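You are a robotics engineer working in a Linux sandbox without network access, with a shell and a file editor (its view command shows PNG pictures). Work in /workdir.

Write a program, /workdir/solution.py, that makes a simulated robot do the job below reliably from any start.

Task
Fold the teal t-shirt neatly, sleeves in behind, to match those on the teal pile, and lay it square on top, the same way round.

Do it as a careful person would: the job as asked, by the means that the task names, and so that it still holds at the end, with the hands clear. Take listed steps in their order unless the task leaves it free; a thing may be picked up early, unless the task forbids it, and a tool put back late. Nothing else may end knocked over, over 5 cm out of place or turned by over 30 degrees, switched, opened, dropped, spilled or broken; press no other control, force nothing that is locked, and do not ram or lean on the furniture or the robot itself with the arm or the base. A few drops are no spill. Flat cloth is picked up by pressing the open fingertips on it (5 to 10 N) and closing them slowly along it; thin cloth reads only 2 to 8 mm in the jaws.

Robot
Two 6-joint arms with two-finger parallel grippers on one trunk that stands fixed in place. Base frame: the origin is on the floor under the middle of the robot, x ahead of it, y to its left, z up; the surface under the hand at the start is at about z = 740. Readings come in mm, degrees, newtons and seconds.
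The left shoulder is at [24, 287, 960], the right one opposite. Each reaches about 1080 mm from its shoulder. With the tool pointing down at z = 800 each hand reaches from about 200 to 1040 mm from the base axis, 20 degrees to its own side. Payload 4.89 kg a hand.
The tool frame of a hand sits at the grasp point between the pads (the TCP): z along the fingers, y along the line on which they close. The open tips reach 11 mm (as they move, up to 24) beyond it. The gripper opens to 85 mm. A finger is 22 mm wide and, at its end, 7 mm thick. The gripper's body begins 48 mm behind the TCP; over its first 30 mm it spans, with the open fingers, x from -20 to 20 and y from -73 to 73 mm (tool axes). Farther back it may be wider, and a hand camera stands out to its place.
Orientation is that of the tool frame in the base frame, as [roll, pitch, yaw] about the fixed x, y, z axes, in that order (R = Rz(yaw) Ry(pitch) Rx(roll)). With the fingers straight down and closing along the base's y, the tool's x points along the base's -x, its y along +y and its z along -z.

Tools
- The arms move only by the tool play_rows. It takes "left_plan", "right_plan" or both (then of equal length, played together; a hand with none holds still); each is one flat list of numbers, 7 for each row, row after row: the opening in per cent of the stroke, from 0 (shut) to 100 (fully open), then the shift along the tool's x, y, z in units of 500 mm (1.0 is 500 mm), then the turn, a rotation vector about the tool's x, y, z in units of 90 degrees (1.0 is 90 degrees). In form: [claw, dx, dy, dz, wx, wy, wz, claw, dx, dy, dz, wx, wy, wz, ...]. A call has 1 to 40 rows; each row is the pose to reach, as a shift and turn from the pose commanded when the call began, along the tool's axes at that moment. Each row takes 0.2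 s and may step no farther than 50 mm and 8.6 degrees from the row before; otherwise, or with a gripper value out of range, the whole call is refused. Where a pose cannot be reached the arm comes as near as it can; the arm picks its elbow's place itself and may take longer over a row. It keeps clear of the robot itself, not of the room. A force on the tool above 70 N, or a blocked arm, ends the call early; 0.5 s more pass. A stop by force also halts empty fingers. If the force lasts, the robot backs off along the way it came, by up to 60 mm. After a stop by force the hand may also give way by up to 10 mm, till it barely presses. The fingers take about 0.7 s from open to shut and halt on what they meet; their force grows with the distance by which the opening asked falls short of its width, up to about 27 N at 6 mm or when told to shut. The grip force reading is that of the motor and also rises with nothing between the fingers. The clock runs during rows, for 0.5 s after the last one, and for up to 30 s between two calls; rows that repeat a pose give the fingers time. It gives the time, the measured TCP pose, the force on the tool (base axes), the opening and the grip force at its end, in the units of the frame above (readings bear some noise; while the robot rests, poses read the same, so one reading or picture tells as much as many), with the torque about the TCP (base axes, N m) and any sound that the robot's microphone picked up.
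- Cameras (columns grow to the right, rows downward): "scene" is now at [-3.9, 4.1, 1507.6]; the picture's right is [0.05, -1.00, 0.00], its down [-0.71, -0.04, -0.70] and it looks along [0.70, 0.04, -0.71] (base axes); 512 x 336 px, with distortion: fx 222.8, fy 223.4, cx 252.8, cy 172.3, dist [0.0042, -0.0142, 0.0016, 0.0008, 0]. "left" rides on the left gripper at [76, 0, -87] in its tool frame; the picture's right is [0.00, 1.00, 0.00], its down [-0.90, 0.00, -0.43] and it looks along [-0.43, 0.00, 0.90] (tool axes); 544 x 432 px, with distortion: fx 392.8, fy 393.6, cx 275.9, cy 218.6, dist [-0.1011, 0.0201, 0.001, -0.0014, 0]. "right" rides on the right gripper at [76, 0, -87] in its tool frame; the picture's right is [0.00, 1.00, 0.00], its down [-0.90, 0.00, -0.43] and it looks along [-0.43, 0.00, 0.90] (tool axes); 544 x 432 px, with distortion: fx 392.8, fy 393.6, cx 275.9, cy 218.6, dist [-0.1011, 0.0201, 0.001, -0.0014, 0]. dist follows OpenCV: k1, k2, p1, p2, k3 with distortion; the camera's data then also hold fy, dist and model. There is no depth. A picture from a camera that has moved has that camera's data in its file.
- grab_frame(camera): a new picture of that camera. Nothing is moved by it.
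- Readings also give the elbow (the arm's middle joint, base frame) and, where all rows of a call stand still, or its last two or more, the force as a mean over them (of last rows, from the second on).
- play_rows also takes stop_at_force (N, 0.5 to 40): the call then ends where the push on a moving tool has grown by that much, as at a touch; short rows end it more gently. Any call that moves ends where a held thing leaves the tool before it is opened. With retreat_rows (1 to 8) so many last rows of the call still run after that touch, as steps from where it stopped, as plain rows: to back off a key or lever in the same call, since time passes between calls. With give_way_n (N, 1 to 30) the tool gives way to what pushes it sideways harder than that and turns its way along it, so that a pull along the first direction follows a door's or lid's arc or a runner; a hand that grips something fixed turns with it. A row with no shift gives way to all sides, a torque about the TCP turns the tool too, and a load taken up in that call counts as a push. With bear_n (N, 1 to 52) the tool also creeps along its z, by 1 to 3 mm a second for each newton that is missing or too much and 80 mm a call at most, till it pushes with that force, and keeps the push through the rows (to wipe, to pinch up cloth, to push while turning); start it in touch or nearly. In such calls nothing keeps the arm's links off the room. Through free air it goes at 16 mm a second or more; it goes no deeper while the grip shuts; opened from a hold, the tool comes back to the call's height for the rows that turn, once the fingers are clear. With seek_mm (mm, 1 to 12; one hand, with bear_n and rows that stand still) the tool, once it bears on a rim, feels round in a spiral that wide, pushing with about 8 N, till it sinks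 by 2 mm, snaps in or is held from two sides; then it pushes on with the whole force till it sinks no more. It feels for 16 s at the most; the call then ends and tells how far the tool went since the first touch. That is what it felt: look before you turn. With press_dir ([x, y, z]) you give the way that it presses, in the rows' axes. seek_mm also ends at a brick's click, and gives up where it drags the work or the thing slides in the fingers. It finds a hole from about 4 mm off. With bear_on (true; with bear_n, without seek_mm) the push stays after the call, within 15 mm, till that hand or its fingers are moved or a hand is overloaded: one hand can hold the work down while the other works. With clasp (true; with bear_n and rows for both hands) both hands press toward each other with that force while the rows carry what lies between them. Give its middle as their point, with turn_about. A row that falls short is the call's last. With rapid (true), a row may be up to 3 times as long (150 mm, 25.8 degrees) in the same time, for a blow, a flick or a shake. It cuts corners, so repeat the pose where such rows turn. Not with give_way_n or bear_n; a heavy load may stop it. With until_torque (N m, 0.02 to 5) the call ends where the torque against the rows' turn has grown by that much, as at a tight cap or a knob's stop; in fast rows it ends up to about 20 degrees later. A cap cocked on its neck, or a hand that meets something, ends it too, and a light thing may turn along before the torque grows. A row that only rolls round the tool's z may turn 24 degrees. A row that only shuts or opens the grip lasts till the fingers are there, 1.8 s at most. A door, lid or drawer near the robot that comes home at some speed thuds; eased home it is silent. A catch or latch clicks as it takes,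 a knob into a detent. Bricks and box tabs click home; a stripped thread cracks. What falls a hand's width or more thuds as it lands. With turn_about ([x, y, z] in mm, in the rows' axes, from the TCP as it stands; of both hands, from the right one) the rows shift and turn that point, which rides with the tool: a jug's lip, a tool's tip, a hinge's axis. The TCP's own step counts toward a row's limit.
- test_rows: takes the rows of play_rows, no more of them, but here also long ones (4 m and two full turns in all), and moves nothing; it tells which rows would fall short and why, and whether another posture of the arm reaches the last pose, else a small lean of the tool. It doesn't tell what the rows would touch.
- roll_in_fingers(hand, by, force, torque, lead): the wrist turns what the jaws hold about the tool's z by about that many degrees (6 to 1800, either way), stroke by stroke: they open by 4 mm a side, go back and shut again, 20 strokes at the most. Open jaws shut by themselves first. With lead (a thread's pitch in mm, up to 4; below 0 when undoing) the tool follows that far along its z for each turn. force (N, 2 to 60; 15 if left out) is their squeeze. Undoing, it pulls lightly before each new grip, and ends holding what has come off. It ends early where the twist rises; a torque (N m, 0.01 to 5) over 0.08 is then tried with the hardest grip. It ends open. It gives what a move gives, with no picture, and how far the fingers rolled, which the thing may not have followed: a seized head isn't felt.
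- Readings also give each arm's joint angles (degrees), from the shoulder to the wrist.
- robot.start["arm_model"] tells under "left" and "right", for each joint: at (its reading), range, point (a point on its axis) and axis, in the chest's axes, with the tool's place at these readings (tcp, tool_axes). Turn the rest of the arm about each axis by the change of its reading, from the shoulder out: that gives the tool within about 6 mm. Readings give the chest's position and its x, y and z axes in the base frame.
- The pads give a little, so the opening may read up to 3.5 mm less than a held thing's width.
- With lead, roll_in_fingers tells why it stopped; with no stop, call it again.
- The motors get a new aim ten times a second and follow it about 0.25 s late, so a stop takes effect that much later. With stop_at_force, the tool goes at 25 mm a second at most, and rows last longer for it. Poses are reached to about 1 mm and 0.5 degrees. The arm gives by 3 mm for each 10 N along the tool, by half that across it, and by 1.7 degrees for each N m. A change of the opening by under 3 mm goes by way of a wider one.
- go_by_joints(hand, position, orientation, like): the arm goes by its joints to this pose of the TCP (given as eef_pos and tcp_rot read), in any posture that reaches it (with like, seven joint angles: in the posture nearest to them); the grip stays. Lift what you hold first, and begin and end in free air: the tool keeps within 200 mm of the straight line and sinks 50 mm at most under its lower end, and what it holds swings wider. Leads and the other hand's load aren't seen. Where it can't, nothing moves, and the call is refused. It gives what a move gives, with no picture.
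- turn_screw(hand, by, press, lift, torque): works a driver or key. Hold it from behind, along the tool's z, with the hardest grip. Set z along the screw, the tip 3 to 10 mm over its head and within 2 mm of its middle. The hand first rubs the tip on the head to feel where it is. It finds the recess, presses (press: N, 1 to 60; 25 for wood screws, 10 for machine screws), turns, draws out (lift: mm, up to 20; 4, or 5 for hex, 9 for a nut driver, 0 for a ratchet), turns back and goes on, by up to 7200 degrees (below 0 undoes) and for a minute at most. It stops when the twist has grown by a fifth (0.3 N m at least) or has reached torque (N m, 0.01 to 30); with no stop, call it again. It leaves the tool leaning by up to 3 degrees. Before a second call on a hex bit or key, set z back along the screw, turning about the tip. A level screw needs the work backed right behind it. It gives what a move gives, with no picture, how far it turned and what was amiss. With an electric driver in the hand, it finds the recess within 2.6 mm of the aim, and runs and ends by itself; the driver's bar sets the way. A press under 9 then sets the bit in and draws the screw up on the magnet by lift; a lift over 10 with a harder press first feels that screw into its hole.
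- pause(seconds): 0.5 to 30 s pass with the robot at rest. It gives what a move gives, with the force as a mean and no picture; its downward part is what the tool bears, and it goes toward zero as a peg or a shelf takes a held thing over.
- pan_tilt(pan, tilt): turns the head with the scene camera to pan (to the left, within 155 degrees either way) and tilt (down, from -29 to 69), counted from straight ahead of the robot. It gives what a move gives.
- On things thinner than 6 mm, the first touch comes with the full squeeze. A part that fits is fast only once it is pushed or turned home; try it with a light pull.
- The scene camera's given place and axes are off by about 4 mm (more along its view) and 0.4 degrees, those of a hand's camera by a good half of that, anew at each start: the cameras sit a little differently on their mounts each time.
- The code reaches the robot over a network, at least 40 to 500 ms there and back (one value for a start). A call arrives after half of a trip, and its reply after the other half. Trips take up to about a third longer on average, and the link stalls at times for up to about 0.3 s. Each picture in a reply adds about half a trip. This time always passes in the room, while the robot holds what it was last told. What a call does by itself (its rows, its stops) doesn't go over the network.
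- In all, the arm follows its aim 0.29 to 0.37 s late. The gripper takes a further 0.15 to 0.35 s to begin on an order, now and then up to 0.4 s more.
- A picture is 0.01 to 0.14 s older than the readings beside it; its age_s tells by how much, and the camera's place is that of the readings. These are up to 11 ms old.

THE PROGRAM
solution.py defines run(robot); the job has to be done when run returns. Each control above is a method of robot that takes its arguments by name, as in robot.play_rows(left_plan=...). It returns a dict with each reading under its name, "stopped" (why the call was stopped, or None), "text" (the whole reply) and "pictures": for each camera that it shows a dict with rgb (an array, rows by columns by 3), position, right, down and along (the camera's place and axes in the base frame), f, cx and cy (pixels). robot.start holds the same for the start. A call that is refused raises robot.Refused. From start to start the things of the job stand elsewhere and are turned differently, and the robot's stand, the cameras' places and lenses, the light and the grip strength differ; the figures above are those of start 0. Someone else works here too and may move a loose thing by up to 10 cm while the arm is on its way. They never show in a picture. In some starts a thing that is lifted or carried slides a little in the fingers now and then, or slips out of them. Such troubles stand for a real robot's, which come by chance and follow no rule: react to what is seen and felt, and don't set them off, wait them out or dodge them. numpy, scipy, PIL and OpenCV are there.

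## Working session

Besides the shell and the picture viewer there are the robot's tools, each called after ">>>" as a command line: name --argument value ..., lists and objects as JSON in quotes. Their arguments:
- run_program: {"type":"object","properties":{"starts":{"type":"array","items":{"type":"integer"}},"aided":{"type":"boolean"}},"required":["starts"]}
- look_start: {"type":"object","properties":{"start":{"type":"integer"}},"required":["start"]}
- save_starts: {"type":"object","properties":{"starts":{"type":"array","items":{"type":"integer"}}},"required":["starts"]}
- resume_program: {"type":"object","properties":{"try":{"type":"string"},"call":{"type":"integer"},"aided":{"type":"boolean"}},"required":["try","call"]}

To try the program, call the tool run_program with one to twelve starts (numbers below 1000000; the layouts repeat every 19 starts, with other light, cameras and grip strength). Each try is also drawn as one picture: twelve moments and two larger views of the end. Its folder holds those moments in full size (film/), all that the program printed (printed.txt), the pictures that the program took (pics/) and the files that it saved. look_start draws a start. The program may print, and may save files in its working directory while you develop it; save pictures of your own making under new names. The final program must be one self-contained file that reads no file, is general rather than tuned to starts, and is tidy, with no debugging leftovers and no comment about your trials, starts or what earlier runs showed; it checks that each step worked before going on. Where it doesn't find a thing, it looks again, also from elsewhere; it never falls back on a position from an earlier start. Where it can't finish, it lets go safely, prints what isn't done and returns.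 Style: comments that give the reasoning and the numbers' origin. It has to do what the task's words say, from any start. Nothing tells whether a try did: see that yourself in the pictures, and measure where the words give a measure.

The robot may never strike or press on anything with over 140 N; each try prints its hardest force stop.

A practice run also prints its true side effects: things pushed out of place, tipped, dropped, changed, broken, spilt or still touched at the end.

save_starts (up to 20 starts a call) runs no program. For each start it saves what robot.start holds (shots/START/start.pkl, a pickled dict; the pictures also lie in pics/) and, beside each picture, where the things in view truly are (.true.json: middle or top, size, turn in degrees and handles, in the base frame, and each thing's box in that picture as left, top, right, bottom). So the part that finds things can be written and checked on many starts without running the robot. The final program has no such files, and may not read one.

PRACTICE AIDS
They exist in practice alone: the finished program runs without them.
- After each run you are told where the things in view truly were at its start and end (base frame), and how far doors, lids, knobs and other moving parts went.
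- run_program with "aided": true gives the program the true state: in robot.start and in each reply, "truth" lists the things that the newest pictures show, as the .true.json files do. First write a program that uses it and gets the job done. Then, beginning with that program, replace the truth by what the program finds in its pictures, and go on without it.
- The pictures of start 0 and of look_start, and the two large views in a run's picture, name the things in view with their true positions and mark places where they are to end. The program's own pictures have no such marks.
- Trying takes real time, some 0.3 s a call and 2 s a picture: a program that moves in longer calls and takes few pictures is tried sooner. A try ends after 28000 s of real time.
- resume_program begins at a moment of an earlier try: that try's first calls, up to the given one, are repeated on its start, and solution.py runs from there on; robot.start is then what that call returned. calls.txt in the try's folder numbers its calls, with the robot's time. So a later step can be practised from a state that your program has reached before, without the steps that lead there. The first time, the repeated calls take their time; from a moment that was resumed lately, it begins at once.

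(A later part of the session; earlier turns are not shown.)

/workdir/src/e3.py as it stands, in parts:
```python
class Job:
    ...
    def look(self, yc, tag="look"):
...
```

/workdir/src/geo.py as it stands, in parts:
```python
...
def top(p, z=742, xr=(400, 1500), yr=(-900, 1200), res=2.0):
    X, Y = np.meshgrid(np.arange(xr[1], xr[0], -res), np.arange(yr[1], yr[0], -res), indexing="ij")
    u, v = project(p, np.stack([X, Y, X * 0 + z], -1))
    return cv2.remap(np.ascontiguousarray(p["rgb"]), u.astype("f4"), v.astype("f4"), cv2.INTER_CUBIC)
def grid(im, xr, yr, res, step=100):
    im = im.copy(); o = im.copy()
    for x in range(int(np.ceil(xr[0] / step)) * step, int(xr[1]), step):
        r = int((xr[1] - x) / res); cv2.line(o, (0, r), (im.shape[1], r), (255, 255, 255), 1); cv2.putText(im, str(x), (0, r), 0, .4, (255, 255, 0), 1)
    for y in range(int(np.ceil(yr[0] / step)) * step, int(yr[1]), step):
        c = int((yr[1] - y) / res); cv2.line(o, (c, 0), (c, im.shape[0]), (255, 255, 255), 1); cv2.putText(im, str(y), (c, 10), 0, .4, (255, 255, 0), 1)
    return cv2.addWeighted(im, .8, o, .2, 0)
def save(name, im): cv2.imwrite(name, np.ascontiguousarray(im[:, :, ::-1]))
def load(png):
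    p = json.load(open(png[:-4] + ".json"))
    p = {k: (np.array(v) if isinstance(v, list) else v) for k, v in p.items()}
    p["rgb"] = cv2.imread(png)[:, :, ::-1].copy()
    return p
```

```bash
cd /workdir; for k in 0 3; do echo == $k; cut -c1-170 runs/006_start$k/log.txt; done; tail -qn1 runs/006_start*/log.txt
cat > w/sheet.py <<'EOF'
import sys,glob,cv2,numpy as np,re
run=sys.argv[1]; ks=[int(k) for k in sys.argv[2].split(',')]; pat=sys.argv[3] if len(sys.argv)>3 else '.'; H=int(sys.argv[4]) if len(sys.argv)>4 else 200
rows=[]
for k in ks:
    ims=[]
    for f in sorted(glob.glob(f'/workdir/runs/{run}_start{k}/v*.png')):
        n=f.split('/')[-1]
        if not re.search(pat,n): continue
        im=cv2.imread(f)
        if im.shape[:2]==(360,740): im=im[50:330,130:560] if not re.search('pile|final',n) else im[70:330,380:740]
        im=cv2.resize(im,None,fx=H/im.shape[0],fy=H/im.shape[0],interpolation=cv2.INTER_AREA)
        im=im[:H]
        cv2.putText(im,f'{k} {n[1:-4]}',(2,12),0,.45,(255,255,255),1); ims.append(im)
    if ims: rows.append(np.hstack(ims))
per=int(sys.argv[5]) if len(sys.argv)>5 else 1
if per>1:
    W=max(r.shape[1] for r in rows); rows=[np.pad(r,((0,0),(0,W-r.shape[1]+4),(0,0))) for r in rows]
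    rows=[np.hstack(rows[i:i+per]) for i in range(0,len(rows),per)]
W=max(r.shape[1] for r in rows)
cv2.imwrite('/workdir/w/a.png',np.vstack([np.pad(r,((0,2),(0,W-r.shape[1]),(0,0))) for r in rows]))
EOF
python3 w/sheet.py 006 0,2,4,6,8,10 'strip|hang|laid' 220
```

```text
== 0
[5 t=3 r=7]    true [[750.0, -203.0, 742.0], [793.0, -244.0, 742.0], [943.0, -48.0, 786.0], [806.0, -109.0, 767.0]] neck [834.0, 120.0, 767.0] open 0.24 top 817.0
[5 t=3 r=7] pinch {'left': array([839.4, 166.3, 759.2, -83.1,   0. ,  -0. ])}
[8 t=13 r=180]   shut [(array([838.4, 167. , 770.9]), 8.1, array([-1.9, -1.1,  7. ]))]
[13 t=28 r=450] SHORT right 48.29430608260152 [ 700.   28. 1250.    0.    0.    0.] time: 28.5
left_eef_pos: [701.6, 527.4, 1249.9]
left_tcp_rot: [179.9, -0.1, 179.7]
left_contact_force: [0.1, 0.5, -0.3]
left_wrist_torque: [0.04, -0.01, -0.02]
left_gripper_width: 85.1
left_grasp_force: 0.0
left_joint angles: [-21.4, 23.9, 0.0, 44.6, 68.5, 90.1, -21.7]
left_elbow: [223.8, 477.3, 1349.3]
right_eef_pos: [689.3, -16.9, 1234.3]
right_tcp_rot: [179.8, 0.3, -180.0]
right_contact_force: 
[16 t=28 r=454]    true [[720.0, 49.0, 742.0], [787.0, 57.0, 757.0], [776.0, 323.0, 779.0], [713.0, 363.0, 741.0]] neck [799.0, 561.0, 781.0] open 0.27 top 798.0
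[16 t=28 r=454] gap 375.9839547460061
[16 t=28 r=454] pinch {'left': array([793.6, 597.1, 760.2,  94.8,  -0. ,   0. ]), 'right': array([756. ,  67.1, 760.2,  94.8,  -0. ,   0. ])}
[19 t=44 r=791]   shut [(array([794.3, 596.9, 766.8]), 8.2, array([ 0.8, -0.1,  7.4])), (array([756.6,  66.7, 770.2]), 7.3, array([ 0.8, -0.6,  7.6]))]
[20 t=48 r=874]   lifted [7.2, 6.4]
[21 t=51 r=929] stopped: stopped in row 2 (right hand): the force on the tool changed by as much as was asked; the commanded pose now l
[21 t=51 r=929]   taut 586.4005457023381 [array([ 0.6, -3.1, -1.4]), array([0. , 2.9, 0.1])] [7.2, 6.4]
[22 t=51 r=934]    true [[871.0, -166.0, 1341.0], [894.0, -145.0, 1348.0], [858.0, 144.0, 1364.0], [834.0, 332.0, 1108.0]] neck [853.0, 404.0, 1392.0] open 0.16 top 1403.
[22 t=51 r=934]   hang 288.0
[29 t=61 r=1088]    true [[643.0, -159.0, 747.0], [661.0, -136.0, 746.0], [626.0, 147.0, 765.0], [849.0, 345.0, 741.0]] neck [610.0, 391.0, 786.0] open 0.3 top 803.0
[29 t=61 r=1088] gap 201.63888480677645
[29 t=61 r=1088] pinch {'left': array([800. , 129.3, 760.2, -21.9,   0. ,  -0. ]), 'right': array([ 630.2, -131.3,  760.2,   84.7,    0. ,    0. ])}
[32 t=76 r=1213]   shut [(array([800.2, 130.2, 764. ]), 0.1, array([ 0.3, -0.3,  6. ])), (array([ 632.3, -131.1,  768.5]), 8.3, array([1.3, 0.7, 6.3]))]
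[33 t=80 r=1256]   lifted [0.1, 7.9]
[34 t=92 r=1336]   taut 864.101301931666 [array([-0.2, -0.1,  0.1]), array([-0.1,  0.9, -1.5])] [0.1, 7.9]
[35 t=92 r=1339]    true [[873.0, -298.0, 1369.0], [879.0, -273.0, 1363.0], [871.0, -165.0, 832.0], [924.0, -221.0, 836.0]] neck [793.0, -233.0, 746.0] open 0.07 top 1385
[35 t=92 r=1339]   hang 644.0
[42 t=105 r=1421]    true [[539.0, -229.0, 448.0], [564.0, -234.0, 436.0], [755.0, -141.0, 741.0], [836.0, -189.0, 794.0]] neck [832.0, -240.0, 741.0] open 0.19 top 795.0
[42 t=105 r=1421] end
== 3
[5 t=4 r=8]    true [[637.0, -180.0, 742.0], [658.0, -237.0, 742.0], [879.0, -128.0, 786.0], [730.0, -121.0, 767.0]] neck [857.0, 71.0, 767.0] open 0.24 top 817.0
[5 t=4 r=8] gap 288.4138627893883
[5 t=4 r=8] pinch {'left': array([884. , 112.2, 760.2,  68.5,   0. ,   0. ]), 'right': array([ 745.6, -296.3,  760.2,   68.5,    0. ,    0. ])}
[8 t=16 r=235]   shut [(array([885.8, 113.1, 772. ]), 7.1, array([-1.8,  0.1,  6.4])), (array([ 746.7, -296.4,  769.2]), 4.6, array([-0.4, -0.6,  6.7]))]
[9 t=20 r=364]   lifted [6.3, 4.1]
[10 t=23 r=444] stopped: stopped in row 2 (right hand): the force on the tool changed by as much as was asked; the commanded pose now l
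[10 t=23 r=444]   taut 528.6027336289513 [array([-1.3, -3.3, -0.1]), array([-1.1,  2.3, -0.1])] [6.3, 4.1]
[11 t=23 r=450]    true [[887.0, -157.0, 1096.0], [889.0, -125.0, 1243.0], [827.0, 315.0, 1094.0], [838.0, 357.0, 1066.0]] neck [850.0, 311.0, 1362.0] open 0.13 top 1381.
[13 t=27 r=529]    true [[877.0, -157.0, 1094.0], [878.0, -142.0, 1232.0], [811.0, 292.0, 1088.0], [822.0, 353.0, 1063.0]] neck [853.0, 303.0, 1359.0] open 0.13 top 1378.
[13 t=27 r=529]   hang 344.0
[20 t=37 r=728]    true [[873.0, -162.0, 742.0], [736.0, -152.0, 742.0], [830.0, 330.0, 741.0], [906.0, 355.0, 741.0]] neck [613.0, 297.0, 774.0] open 0.46 top 799.0
[20 t=37 r=728] gap 111.49408447641659
[20 t=37 r=728] pinch {'left': array([ 872.6, -128.7,  762.9,  -59.3,   12.2,  -20.6]), 'right': array([ 615.4, -170.6,  760.2,   78.2,    0. ,    0. ])}
[23 t=53 r=884]   shut [(array([ 871.3, -129. ,  768.5]), 4.7, array([-5.8, -1. ,  6. ])), (array([ 617.1, -170.6,  768.8]), 7.0, array([ 2.1, -0.7,  7.6]))]
[24 t=57 r=957]   lifted [4.0, 6.3]
[25 t=59 r=978] stopped: stopped in row 1 (left hand): the force on the tool changed by as much as was asked; the commanded pose now li
[25 t=59 r=978]   taut 279.9244540943145 [array([ 0. , -3.1, -0.3]), array([-0.5,  2.4, -0.9])] [4.0, 6.3]
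[26 t=59 r=982]    true [[891.0, 218.0, 1358.0], [903.0, -32.0, 1233.0], [899.0, 15.0, 805.0], [861.0, 262.0, 848.0]] neck [839.0, 15.0, 760.0] open 0.1 top 1382.0
[28 t=63 r=1033]    true [[891.0, 214.0, 1358.0], [899.0, -22.0, 1233.0], [906.0, -17.0, 803.0], [865.0, 261.0, 846.0]] neck [859.0, 12.0, 761.0] open 0.09 top 1382.0
[28 t=63 r=1033]   hang 644.0
[29 t=66 r=1059] SHORT left 868.0685486905994 [376. 224. 790.  21.   0.  -0.] time: 65.6
left_eef_pos: [998.7, 221.8, 1394.8]
left_tcp_rot: [-102.3, 56.4, -112.2]
left_contact_force: [0.0, -0.3, -0.4]
left_wrist_torque: [0.0, -0.02, 0.03]
left_gripper_width: 4.0
left_grasp_force: 11.6
left_joint angles: [1.2, 46.7, 0.0, 32.6, 162.4, 79.4, 31.7]
left_elbow: [367.7, 409.4, 1252.6]
right_eef_pos: [987.0, -44.1, 1390.0]
right_tcp_rot: [-92.4, 2.0, -68.2]
right_contact_force: [0
[29 t=66 r=1059] SHORT right 856.3416485149993 [376. -44. 790. 110.   0.   0.] time: 65.6
left_eef_pos: [998.7, 221.8, 1394.8]
left_tcp_rot: [-102.3, 56.4, -112.2]
left_contact_force: [0.0, -0.3, -0.4]
left_wrist_torque: [0.0, -0.02, 0.03]
left_gripper_width: 4.0
left_grasp_force: 11.6
left_joint angles: [1.2, 46.7, 0.0, 32.6, 162.4, 79.4, 31.7]
left_elbow: [367.7, 409.4, 1252.6]
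right_eef_pos: [987.0, -44.1, 1390.0]
right_tcp_rot: [-92.4, 2.0, -68.2]
right_contact_force: [0
[35 t=75 r=1125]    true [[1042.0, 250.0, 753.0], [1105.0, 49.0, 741.0], [1054.0, -49.0, 741.0], [984.0, 250.0, 741.0]] neck [993.0, -11.0, 742.0] open 0.18 top 837.0
[35 t=75 r=1126] out of reach
[35 t=75 r=1126] end
[42 t=105 r=1421] end
[31 t=62 r=1028] end
[46 t=94 r=1438] end
[35 t=78 r=1150] end
[46 t=103 r=1405] end
[35 t=75 r=1126] end
[46 t=103 r=1334] end
[35 t=69 r=1152] end
[42 t=106 r=1340] end
[31 t=74 r=1071] end
[46 t=106 r=1299] end
[50 t=120 r=1218] end
```

View /workdir/w/a.png

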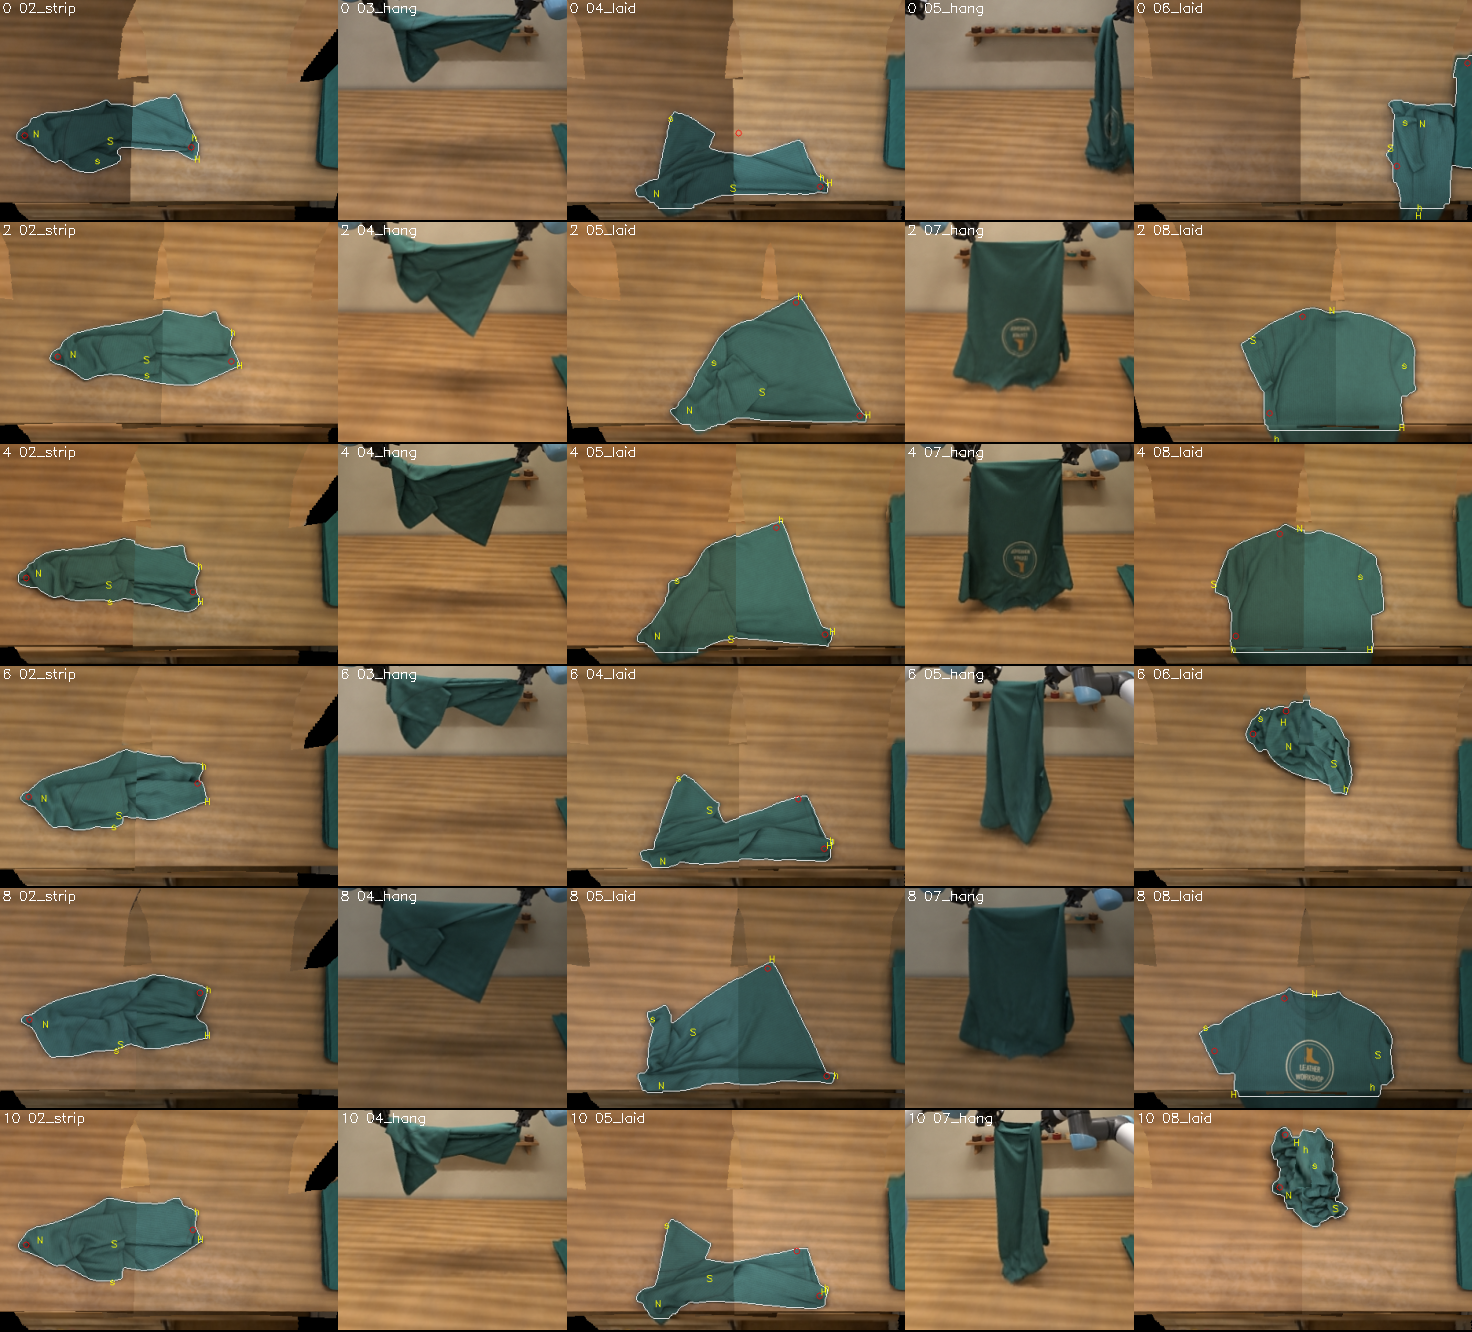

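```bash
cd /workdir; python3 w/sheet.py 006 1,3,5,7,9,11 'hang|laid' 170; for k in 2 4 8; do grep -E "taut|hang|true|shut" runs/006_start$k/log.txt | tail -6 | cut -c1-170; done; cat runs/006_start4/calls.txt | tr '\n' ';' | sed 's/ s play_rows//g; s/ s grab_frame/g/g'
```

```text
[36 t=86 r=1294] stopped: stopped in row 1 (right hand): the force on the tool changed by as much as was asked; the commanded pose now l
[36 t=86 r=1294]   taut 449.2000111308992 [array([ 0.3, -3.2, -1.5]), array([ 0.7,  2.6, -1. ])] [2.9, 5.4]
[37 t=86 r=1297]    true [[874.0, -210.0, 1362.0], [876.0, 264.0, 1376.0], [844.0, 274.0, 815.0], [856.0, -181.0, 830.0]] neck [839.0, 55.0, 742.0] open 0.09 top 1376.0
[39 t=90 r=1327]    true [[880.0, -199.0, 1366.0], [880.0, 253.0, 1375.0], [857.0, 261.0, 813.0], [875.0, -180.0, 832.0]] neck [843.0, 44.0, 742.0] open 0.1 top 1379.0
[39 t=90 r=1327]   hang 644.0
[46 t=103 r=1405]    true [[572.0, -175.0, 424.0], [533.0, 222.0, 442.0], [849.0, 296.0, 755.0], [768.0, -187.0, 741.0]] neck [944.0, 46.0, 744.0] open 0.51 top 769.0
[36 t=87 r=1231] stopped: stopped in row 2 (left hand): the force on the tool changed by as much as was asked; the commanded pose now li
[36 t=87 r=1231]   taut 427.624742034415 [array([-0.4, -3.3, -0.9]), array([ 1.1,  3.3, -0.9])] [3.0, 6.4]
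[37 t=87 r=1234]    true [[866.0, -88.0, 1367.0], [875.0, 369.0, 1361.0], [799.0, 367.0, 812.0], [841.0, -58.0, 845.0]] neck [847.0, 143.0, 742.0] open 0.09 top 1378.0
[39 t=90 r=1255]    true [[866.0, -79.0, 1367.0], [874.0, 359.0, 1362.0], [812.0, 379.0, 813.0], [836.0, -38.0, 843.0]] neck [847.0, 144.0, 742.0] open 0.09 top 1378.0
[39 t=90 r=1255]   hang 644.0
[46 t=103 r=1334]    true [[572.0, -74.0, 433.0], [571.0, 358.0, 440.0], [778.0, 421.0, 743.0], [804.0, -47.0, 741.0]] neck [956.0, 148.0, 743.0] open 0.51 top 771.0
[36 t=89 r=1172] stopped: stopped in row 2 (left hand): the force on the tool changed by as much as was asked; the commanded pose now li
[36 t=89 r=1172]   taut 453.1120170553856 [array([-0.9, -2.3, -1.3]), array([ 0.2,  3.2, -0.3])] [3.4, 5.4]
[37 t=89 r=1175]    true [[882.0, 367.0, 1367.0], [866.0, -121.0, 1372.0], [801.0, -83.0, 857.0], [872.0, 368.0, 820.0]] neck [824.0, 101.0, 743.0] open 0.1 top 1381.0
[39 t=92 r=1204]    true [[880.0, 358.0, 1367.0], [866.0, -109.0, 1372.0], [800.0, -78.0, 853.0], [868.0, 348.0, 818.0]] neck [815.0, 106.0, 743.0] open 0.11 top 1381.0
[39 t=92 r=1204]   hang 644.0
[46 t=106 r=1299]    true [[569.0, 360.0, 383.0], [591.0, -83.0, 354.0], [694.0, -101.0, 741.0], [782.0, 447.0, 746.0]] neck [889.0, 101.0, 742.0] open 0.47 top 775.0
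1 1.2 s pan_tilt;2 3.5;3 3.7g;4 4.0g;5 4.2g;6 7.5;7 8.8;8 13.4;9 17.6;10 23.3;11 26.4;12 27.6;13 30.9;14 31.1g;15 31.4g;16 31.6g;17 35.0;18 36.5;19 42.3;20 46.5;21 49.5;22 49.7g;23 52.5;24 52.6g;25 56.9;26 59.1;27 60.5;28 63.7;29 63.9g;30 64.1g;31 64.4g;32 69.0;33 70.6;34 80.0;35 84.9;36 87.4;37 87.6g;38 90.3;39 90.4g;40 96.3;41 98.3;42 99.5;43 103.2;44 103.4g;45 103.6g;46 103.9g;
```

View /workdir/w/a.png

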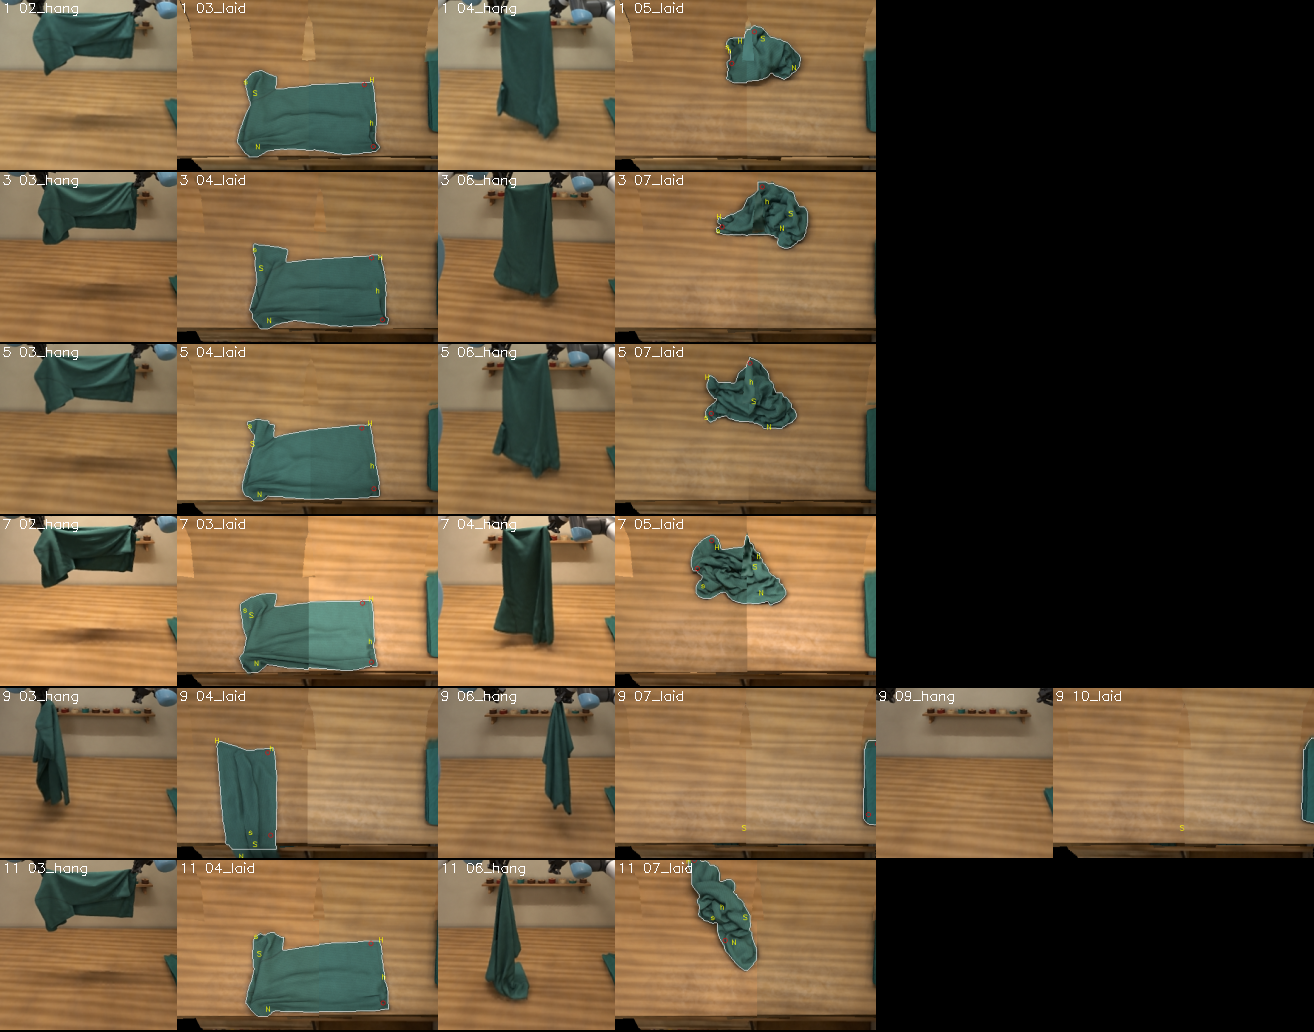

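```bash
cd /workdir; cat > w/t.py <<'EOF'
import sys,glob,pickle; sys.path.insert(0,'src')
from geo import *
ims=[]
for k,yc in ((8,100),(2,46)):
    pics,tr=pickle.load(open(sorted(glob.glob(f'runs/006_start{k}/d*look.pkl'))[-1],'rb'))
    xr,yr=(540,1040),(yc-420,yc+420)
    a=top(pics[0],745,xr,yr,1.1); b=top(pics[1],745,xr,yr,1.1)
    n=a.shape[1]//2; a[:,n:]=b[:,n:]
    ims.append(grid(np.clip(a*1.5,0,255).astype('u1'),xr,yr,1.1,50)); print(tr)
save('w/a.png',np.hstack(ims))
EOF
python3 w/t.py; grep -h -A3 "shut" runs/006_start9/log.txt | cut -c1-200 | grep -v true
```

```text
{'name': 'teal t-shirt', 'centre': [658.0, 123.0, 662.0], 'corners': [[766.0, 468.0, 746.0], [569.0, 360.0, 383.0], [613.0, -144.0, 749.0], [817.0, -106.0, 744.0]], 'top_z': 775.0, 'own_corners': [[569.0, 360.0, 383.0], [591.0, -83.0, 354.0], [694.0, -101.0, 741.0], [782.0, 447.0, 746.0]], 'lies_open': 0.47, 'neck': [889.0, 101.0, 742.0]}
{'name': 'teal t-shirt', 'centre': [694.0, 40.0, 688.0], 'corners': [[839.0, 338.0, 743.0], [528.0, 218.0, 458.0], [576.0, -185.0, 560.0], [867.0, -194.0, 747.0]], 'top_z': 769.0, 'own_corners': [[572.0, -175.0, 424.0], [533.0, 222.0, 442.0], [849.0, 296.0, 755.0], [768.0, -187.0, 741.0]], 'lies_open': 0.51, 'neck': [944.0, 46.0, 744.0]}
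[8 t=20 r=360]   shut [(array([775.5, 169.5, 772.8]), 8.6, array([-0.9, -1.7,  6.2])), (array([ 801.2, -260. ,  769. ]), 7.7, array([1.2, 0.3, 7.3]))]
[9 t=23 r=432]   lifted [6.8, 6.5]
[10 t=27 r=497] stopped: stopped in row 2 (left hand): the force on the tool changed by as much as was asked; the commanded pose now li
[10 t=27 r=497]   taut 528.8265594691703 [array([-0.1,  0.4, -1. ]), array([-0.5, -0.1, -0.5])] [6.8, 5.0]
--
[23 t=52 r=858]   shut [(array([958.3, 302.5, 767.4]), 13.4, array([-0.4,  0.4,  2.3])), (array([621.3, 293.4, 770.2]), 17.1, array([1. , 0.6, 1.9]))]
[24 t=56 r=938]   lifted [3.8, 4.1]
[25 t=59 r=970] stopped: stopped in row 1 (left hand): the force on the tool changed by as much as was asked; the commanded pose now li
[25 t=59 r=970]   taut 378.3010705773908 [array([ 0. , -0.1,  0.1]), array([ 0.4, -0.1, -1.7])] [1.7, 4.1]
--
[38 t=87 r=1187]   shut [(array([ 696.7, -347.8,  797.6]), 0.0, array([ 1.6, -1. ,  3.9])), (array([ 995.6, -403.2,  793.2]), 0.1, array([-4.3, -0.5, 16.6]))]
[39 t=92 r=1193]   lifted [0.0, 0.1]
[40 t=105 r=1202]   taut 862.7014837126455 [array([-0.5, -0.1,  0.7]), array([ 0. , -0.4,  0.6])] [0.0, 0.1]
```

View /workdir/w/a.png

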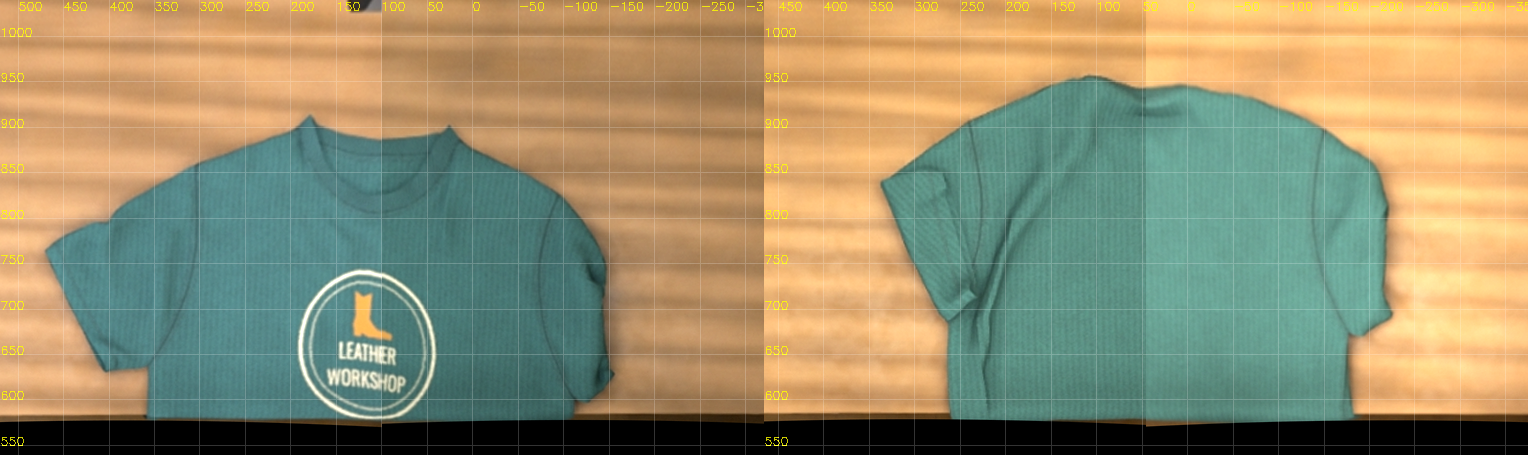

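```bash
cd /workdir; python3 - <<'EOF'
import re
t=open('runs/006_start9/replies.txt').read().split('--- ')
for i in (8,9,10,11,13,14):
    print(' | '.join(l for l in t[i].split('\n') if l and 'joint' not in l and 'rot' not in l)[:700])
t=open('runs/006_start3/replies.txt').read().split('--- ')
print(t[29][-700:])
EOF
grep true runs/006_start9/log.txt | head -4 | cut -c1-170;  grep -h -E "lifted|shut" runs/006_start{1,2,4,5,7,8,11}/log.txt | sed -E 's/array//g' | cut -c1-150 | head -40
```

```text
8 | time: 19.6 | left_eef_pos: [775.5, 169.5, 772.8] | left_contact_force: [-0.9, -1.7, 6.2] | left_mean force: [-1.16, -0.43, 6.75] | left_gripper_width: 8.6 | left_grasp_force: 19.3 | right_eef_pos: [801.2, -260.0, 769.0] | right_contact_force: [1.2, 0.3, 7.3] | right_mean force: [0.78, 0.18, 6.65] | right_gripper_width: 7.7 | right_grasp_force: 6.4
9 | time: 23.3 | left_eef_pos: [847.6, 338.5, 1378.5] | left_contact_force: [-0.2, 0.1, 0.3] | left_gripper_width: 6.8 | left_grasp_force: 15.9 | right_eef_pos: [855.3, -64.2, 1374.4] | right_contact_force: [0.4, -0.4, -0.3] | right_gripper_width: 6.5 | right_grasp_force: 3.5
10 | time: 27.0 | left_eef_pos: [848.9, 400.2, 1379.1] | left_contact_force: [-0.1, 0.4, -1.0] | left_gripper_width: 6.8 | left_grasp_force: 16.1 | right_eef_pos: [854.2, -128.6, 1378.3] | right_contact_force: [-0.5, -0.1, -0.5] | right_gripper_width: 5.0 | right_grasp_force: 1.3 | stopped in row 2 (left hand): the force on the tool changed by as much as was asked; the commanded pose now lies on the row's line, as far along as the tool got
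11 | taken
13 | taken
14 | time: 36.2 | left_eef_pos: [429.1, 393.4, 796.4] | left_contact_force: [0.5, 0.6, -0.8] | left_gripper_width: 6.7 | left_grasp_force: 14.1 | right_eef_pos: [427.9, -120.3, 789.1] | right_contact_force: [0.3, 0.5, 0.3] | right_gripper_width: 0.0 | right_grasp_force: 19.7
29
time: 65.6
left_eef_pos: [998.7, 221.8, 1394.8]
left_tcp_rot: [-102.3, 56.4, -112.2]
left_contact_force: [0.0, -0.3, -0.4]
left_gripper_width: 4.0
left_grasp_force: 11.6
left_joint angles: [1.2, 46.7, 0.0, 32.6, 162.4, 79.4, 31.7]
right_eef_pos: [987.0, -44.1, 1390.0]
right_tcp_rot: [-92.4, 2.0, -68.2]
right_contact_force: [0.2, 0.9, -0.3]
right_gripper_width: 6.3
right_grasp_force: 7.0
right_joint angles: [12.0, 63.4, 0.0, 4.0, 155.0, 80.1, -88.5]
right hand out of reach, approached as far as the arm can: row 5 (row 5: joint 3 at its end (1 is at the shoulder); short by 9.0 mm and 2.0 degrees)

[5 t=4 r=7]    true [[658.0, -195.0, 742.0], [698.0, -240.0, 742.0], [861.0, -54.0, 786.0], [721.0, -105.0, 767.0]] neck [765.0, 120.0, 767.0] open 0.24 top 817.0
[11 t=27 r=503]    true [[918.0, 676.0, 845.0], [773.0, 588.0, 862.0], [817.0, 462.0, 1093.0], [800.0, 477.0, 1077.0]] neck [853.0, 372.0, 1343.0] open 0.13 top 1378.0
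[13 t=30 r=586]    true [[902.0, 413.0, 755.0], [834.0, 250.0, 798.0], [767.0, 319.0, 1084.0], [804.0, 407.0, 1054.0]] neck [851.0, 359.0, 1338.0] open 0.08 top 1373.0
[20 t=42 r=778]    true [[1009.0, 511.0, 744.0], [976.0, 286.0, 744.0], [581.0, 353.0, 736.0], [631.0, 372.0, 744.0]] neck [531.0, 412.0, 496.0] open 0.3 top 779.0
[8 t=17 r=346]   shut [(([807. , 182.1, 773. ]), 8.1, ([-1.6, -0.3,  7.1])), (([ 832.5, -246.3,  769.7]), 8.8, ([ 1.2, -0.5,  6.4]))]
[9 t=21 r=436]   lifted [7.0, 5.0]
[21 t=46 r=805]   shut [(([ 878.4, -101.5,  767.9]), 2.6, ([-3. , -0.8,  6.1])), (([ 623.2, -132.2,  767.5]), 7.2, ([0.9, 1.4, 5.5]))]
[22 t=50 r=890]   lifted [2.6, 7.0]
[8 t=13 r=175]   shut [(([761.6,  67.8, 770.6]), 7.4, ([-1.2, -0.8,  6.8]))]
[19 t=43 r=763]   shut [(([796.4, 491.1, 766.3]), 8.7, ([0.6, 0.2, 7.9])), (([782.7, -61.4, 766.8]), 5.4, ([1.2, 0.2, 6.9]))]
[20 t=47 r=846]   lifted [7.7, 3.8]
[34 t=80 r=1240]   shut [(([965.1, -53.9, 767.7]), 6.4, ([-1.4, -1.5,  8.1])), (([ 607.4, -254.4,  766.4]), 6.0, ([ 1.1, -1.1,  8.3]))]
[35 t=84 r=1279]   lifted [2.9, 6.0]
[8 t=13 r=152]   shut [(([748. , 199.7, 771.7]), 7.2, ([-0.4, -0.9,  7. ]))]
[19 t=42 r=660]   shut [(([799.5, 592.7, 768.3]), 7.7, ([ 0.3, -0.1,  8.4])), (([752.7,  60.7, 767.9]), 3.3, ([-1.4, -0.6,  7.3]))]
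[20 t=46 r=763]   lifted [6.8, 3.3]
[34 t=80 r=1165]   shut [(([960.7,   7.8, 767.7]), 3.0, ([-1.5,  0.7,  7.1])), (([ 618.8, -144. ,  766.4]), 6.4, ([-0.6, -0.7,  7. ]))]
[35 t=85 r=1214]   lifted [3.0, 6.4]
[8 t=19 r=415]   shut [(([916.8, 184. , 771.3]), 8.0, ([-0.9, -0.2,  6.8])), (([ 783.1, -225.8,  768.7]), 8.1, ([ 0.1, -0.1,  7.5]))]
[9 t=22 r=491]   lifted [7.2, 5.3]
[23 t=49 r=917]   shut [(([883.1, -90.2, 768.1]), 3.5, ([-3.8, -1.5,  5.4])), (([ 631.8, -135. ,  768.4]), 6.4, ([ 4.2, -1.3,  7.3]))]
[24 t=53 r=997]   lifted [3.5, 6.1]
[8 t=21 r=380]   shut [(([848.4, 212.3, 771.3]), 8.4, ([-1.5, -0.3,  7.2])), (([ 766.9, -216.4,  770.3]), 7.9, ([ 1.3, -1.5,  6.2]))]
[9 t=25 r=463]   lifted [6.6, 4.3]
[21 t=55 r=868]   shut [(([865.7, -95. , 767.2]), 3.8, ([-1.2, -1. ,  6.1])), (([ 626.1, -126.5,  767.3]), 6.2, ([ 2.5, -0.5,  6.8]))]
[22 t=60 r=948]   lifted [3.1, 6.1]
[8 t=14 r=146]   shut [(([788.6, 211.9, 768.7]), 8.0, ([0.3, 0.4, 7.4]))]
[19 t=42 r=567]   shut [(([806.7, 581.8, 765.3]), 7.4, ([-0.2,  0.8,  5.2])), (([892. ,  36.4, 767.1]), 3.3, ([-3.1, -0.2,  7.8]))]
[20 t=46 r=684]   lifted [6.6, 3.3]
[34 t=82 r=1105]   shut [(([971. ,  34.2, 767.9]), 3.4, ([-0.2, -0.1,  6.7])), (([ 626.6, -150.9,  765.4]), 6.7, ([1.5, 2.4, 5.9]))]
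[35 t=86 r=1152]   lifted [3.4, 6.1]
[8 t=18 r=387]   shut [(([765.6, 148.2, 773.4]), 7.6, ([-0.9, -0.8,  6.7])), (([ 829.3, -278.2,  770.1]), 7.1, ([ 0. , -0.1,  7.2]))]
[9 t=22 r=463]   lifted [6.3, 5.7]
[23 t=55 r=937]   shut [(([ 881.2, -125.5,  768.3]), 6.0, ([-2.9, -1. ,  6. ])), (([ 636. , -173.2,  768.7]), 8.8, ([0.4, 0.5, 7.3]))]
[24 t=59 r=1007]   lifted [3.0, 7.1]
```

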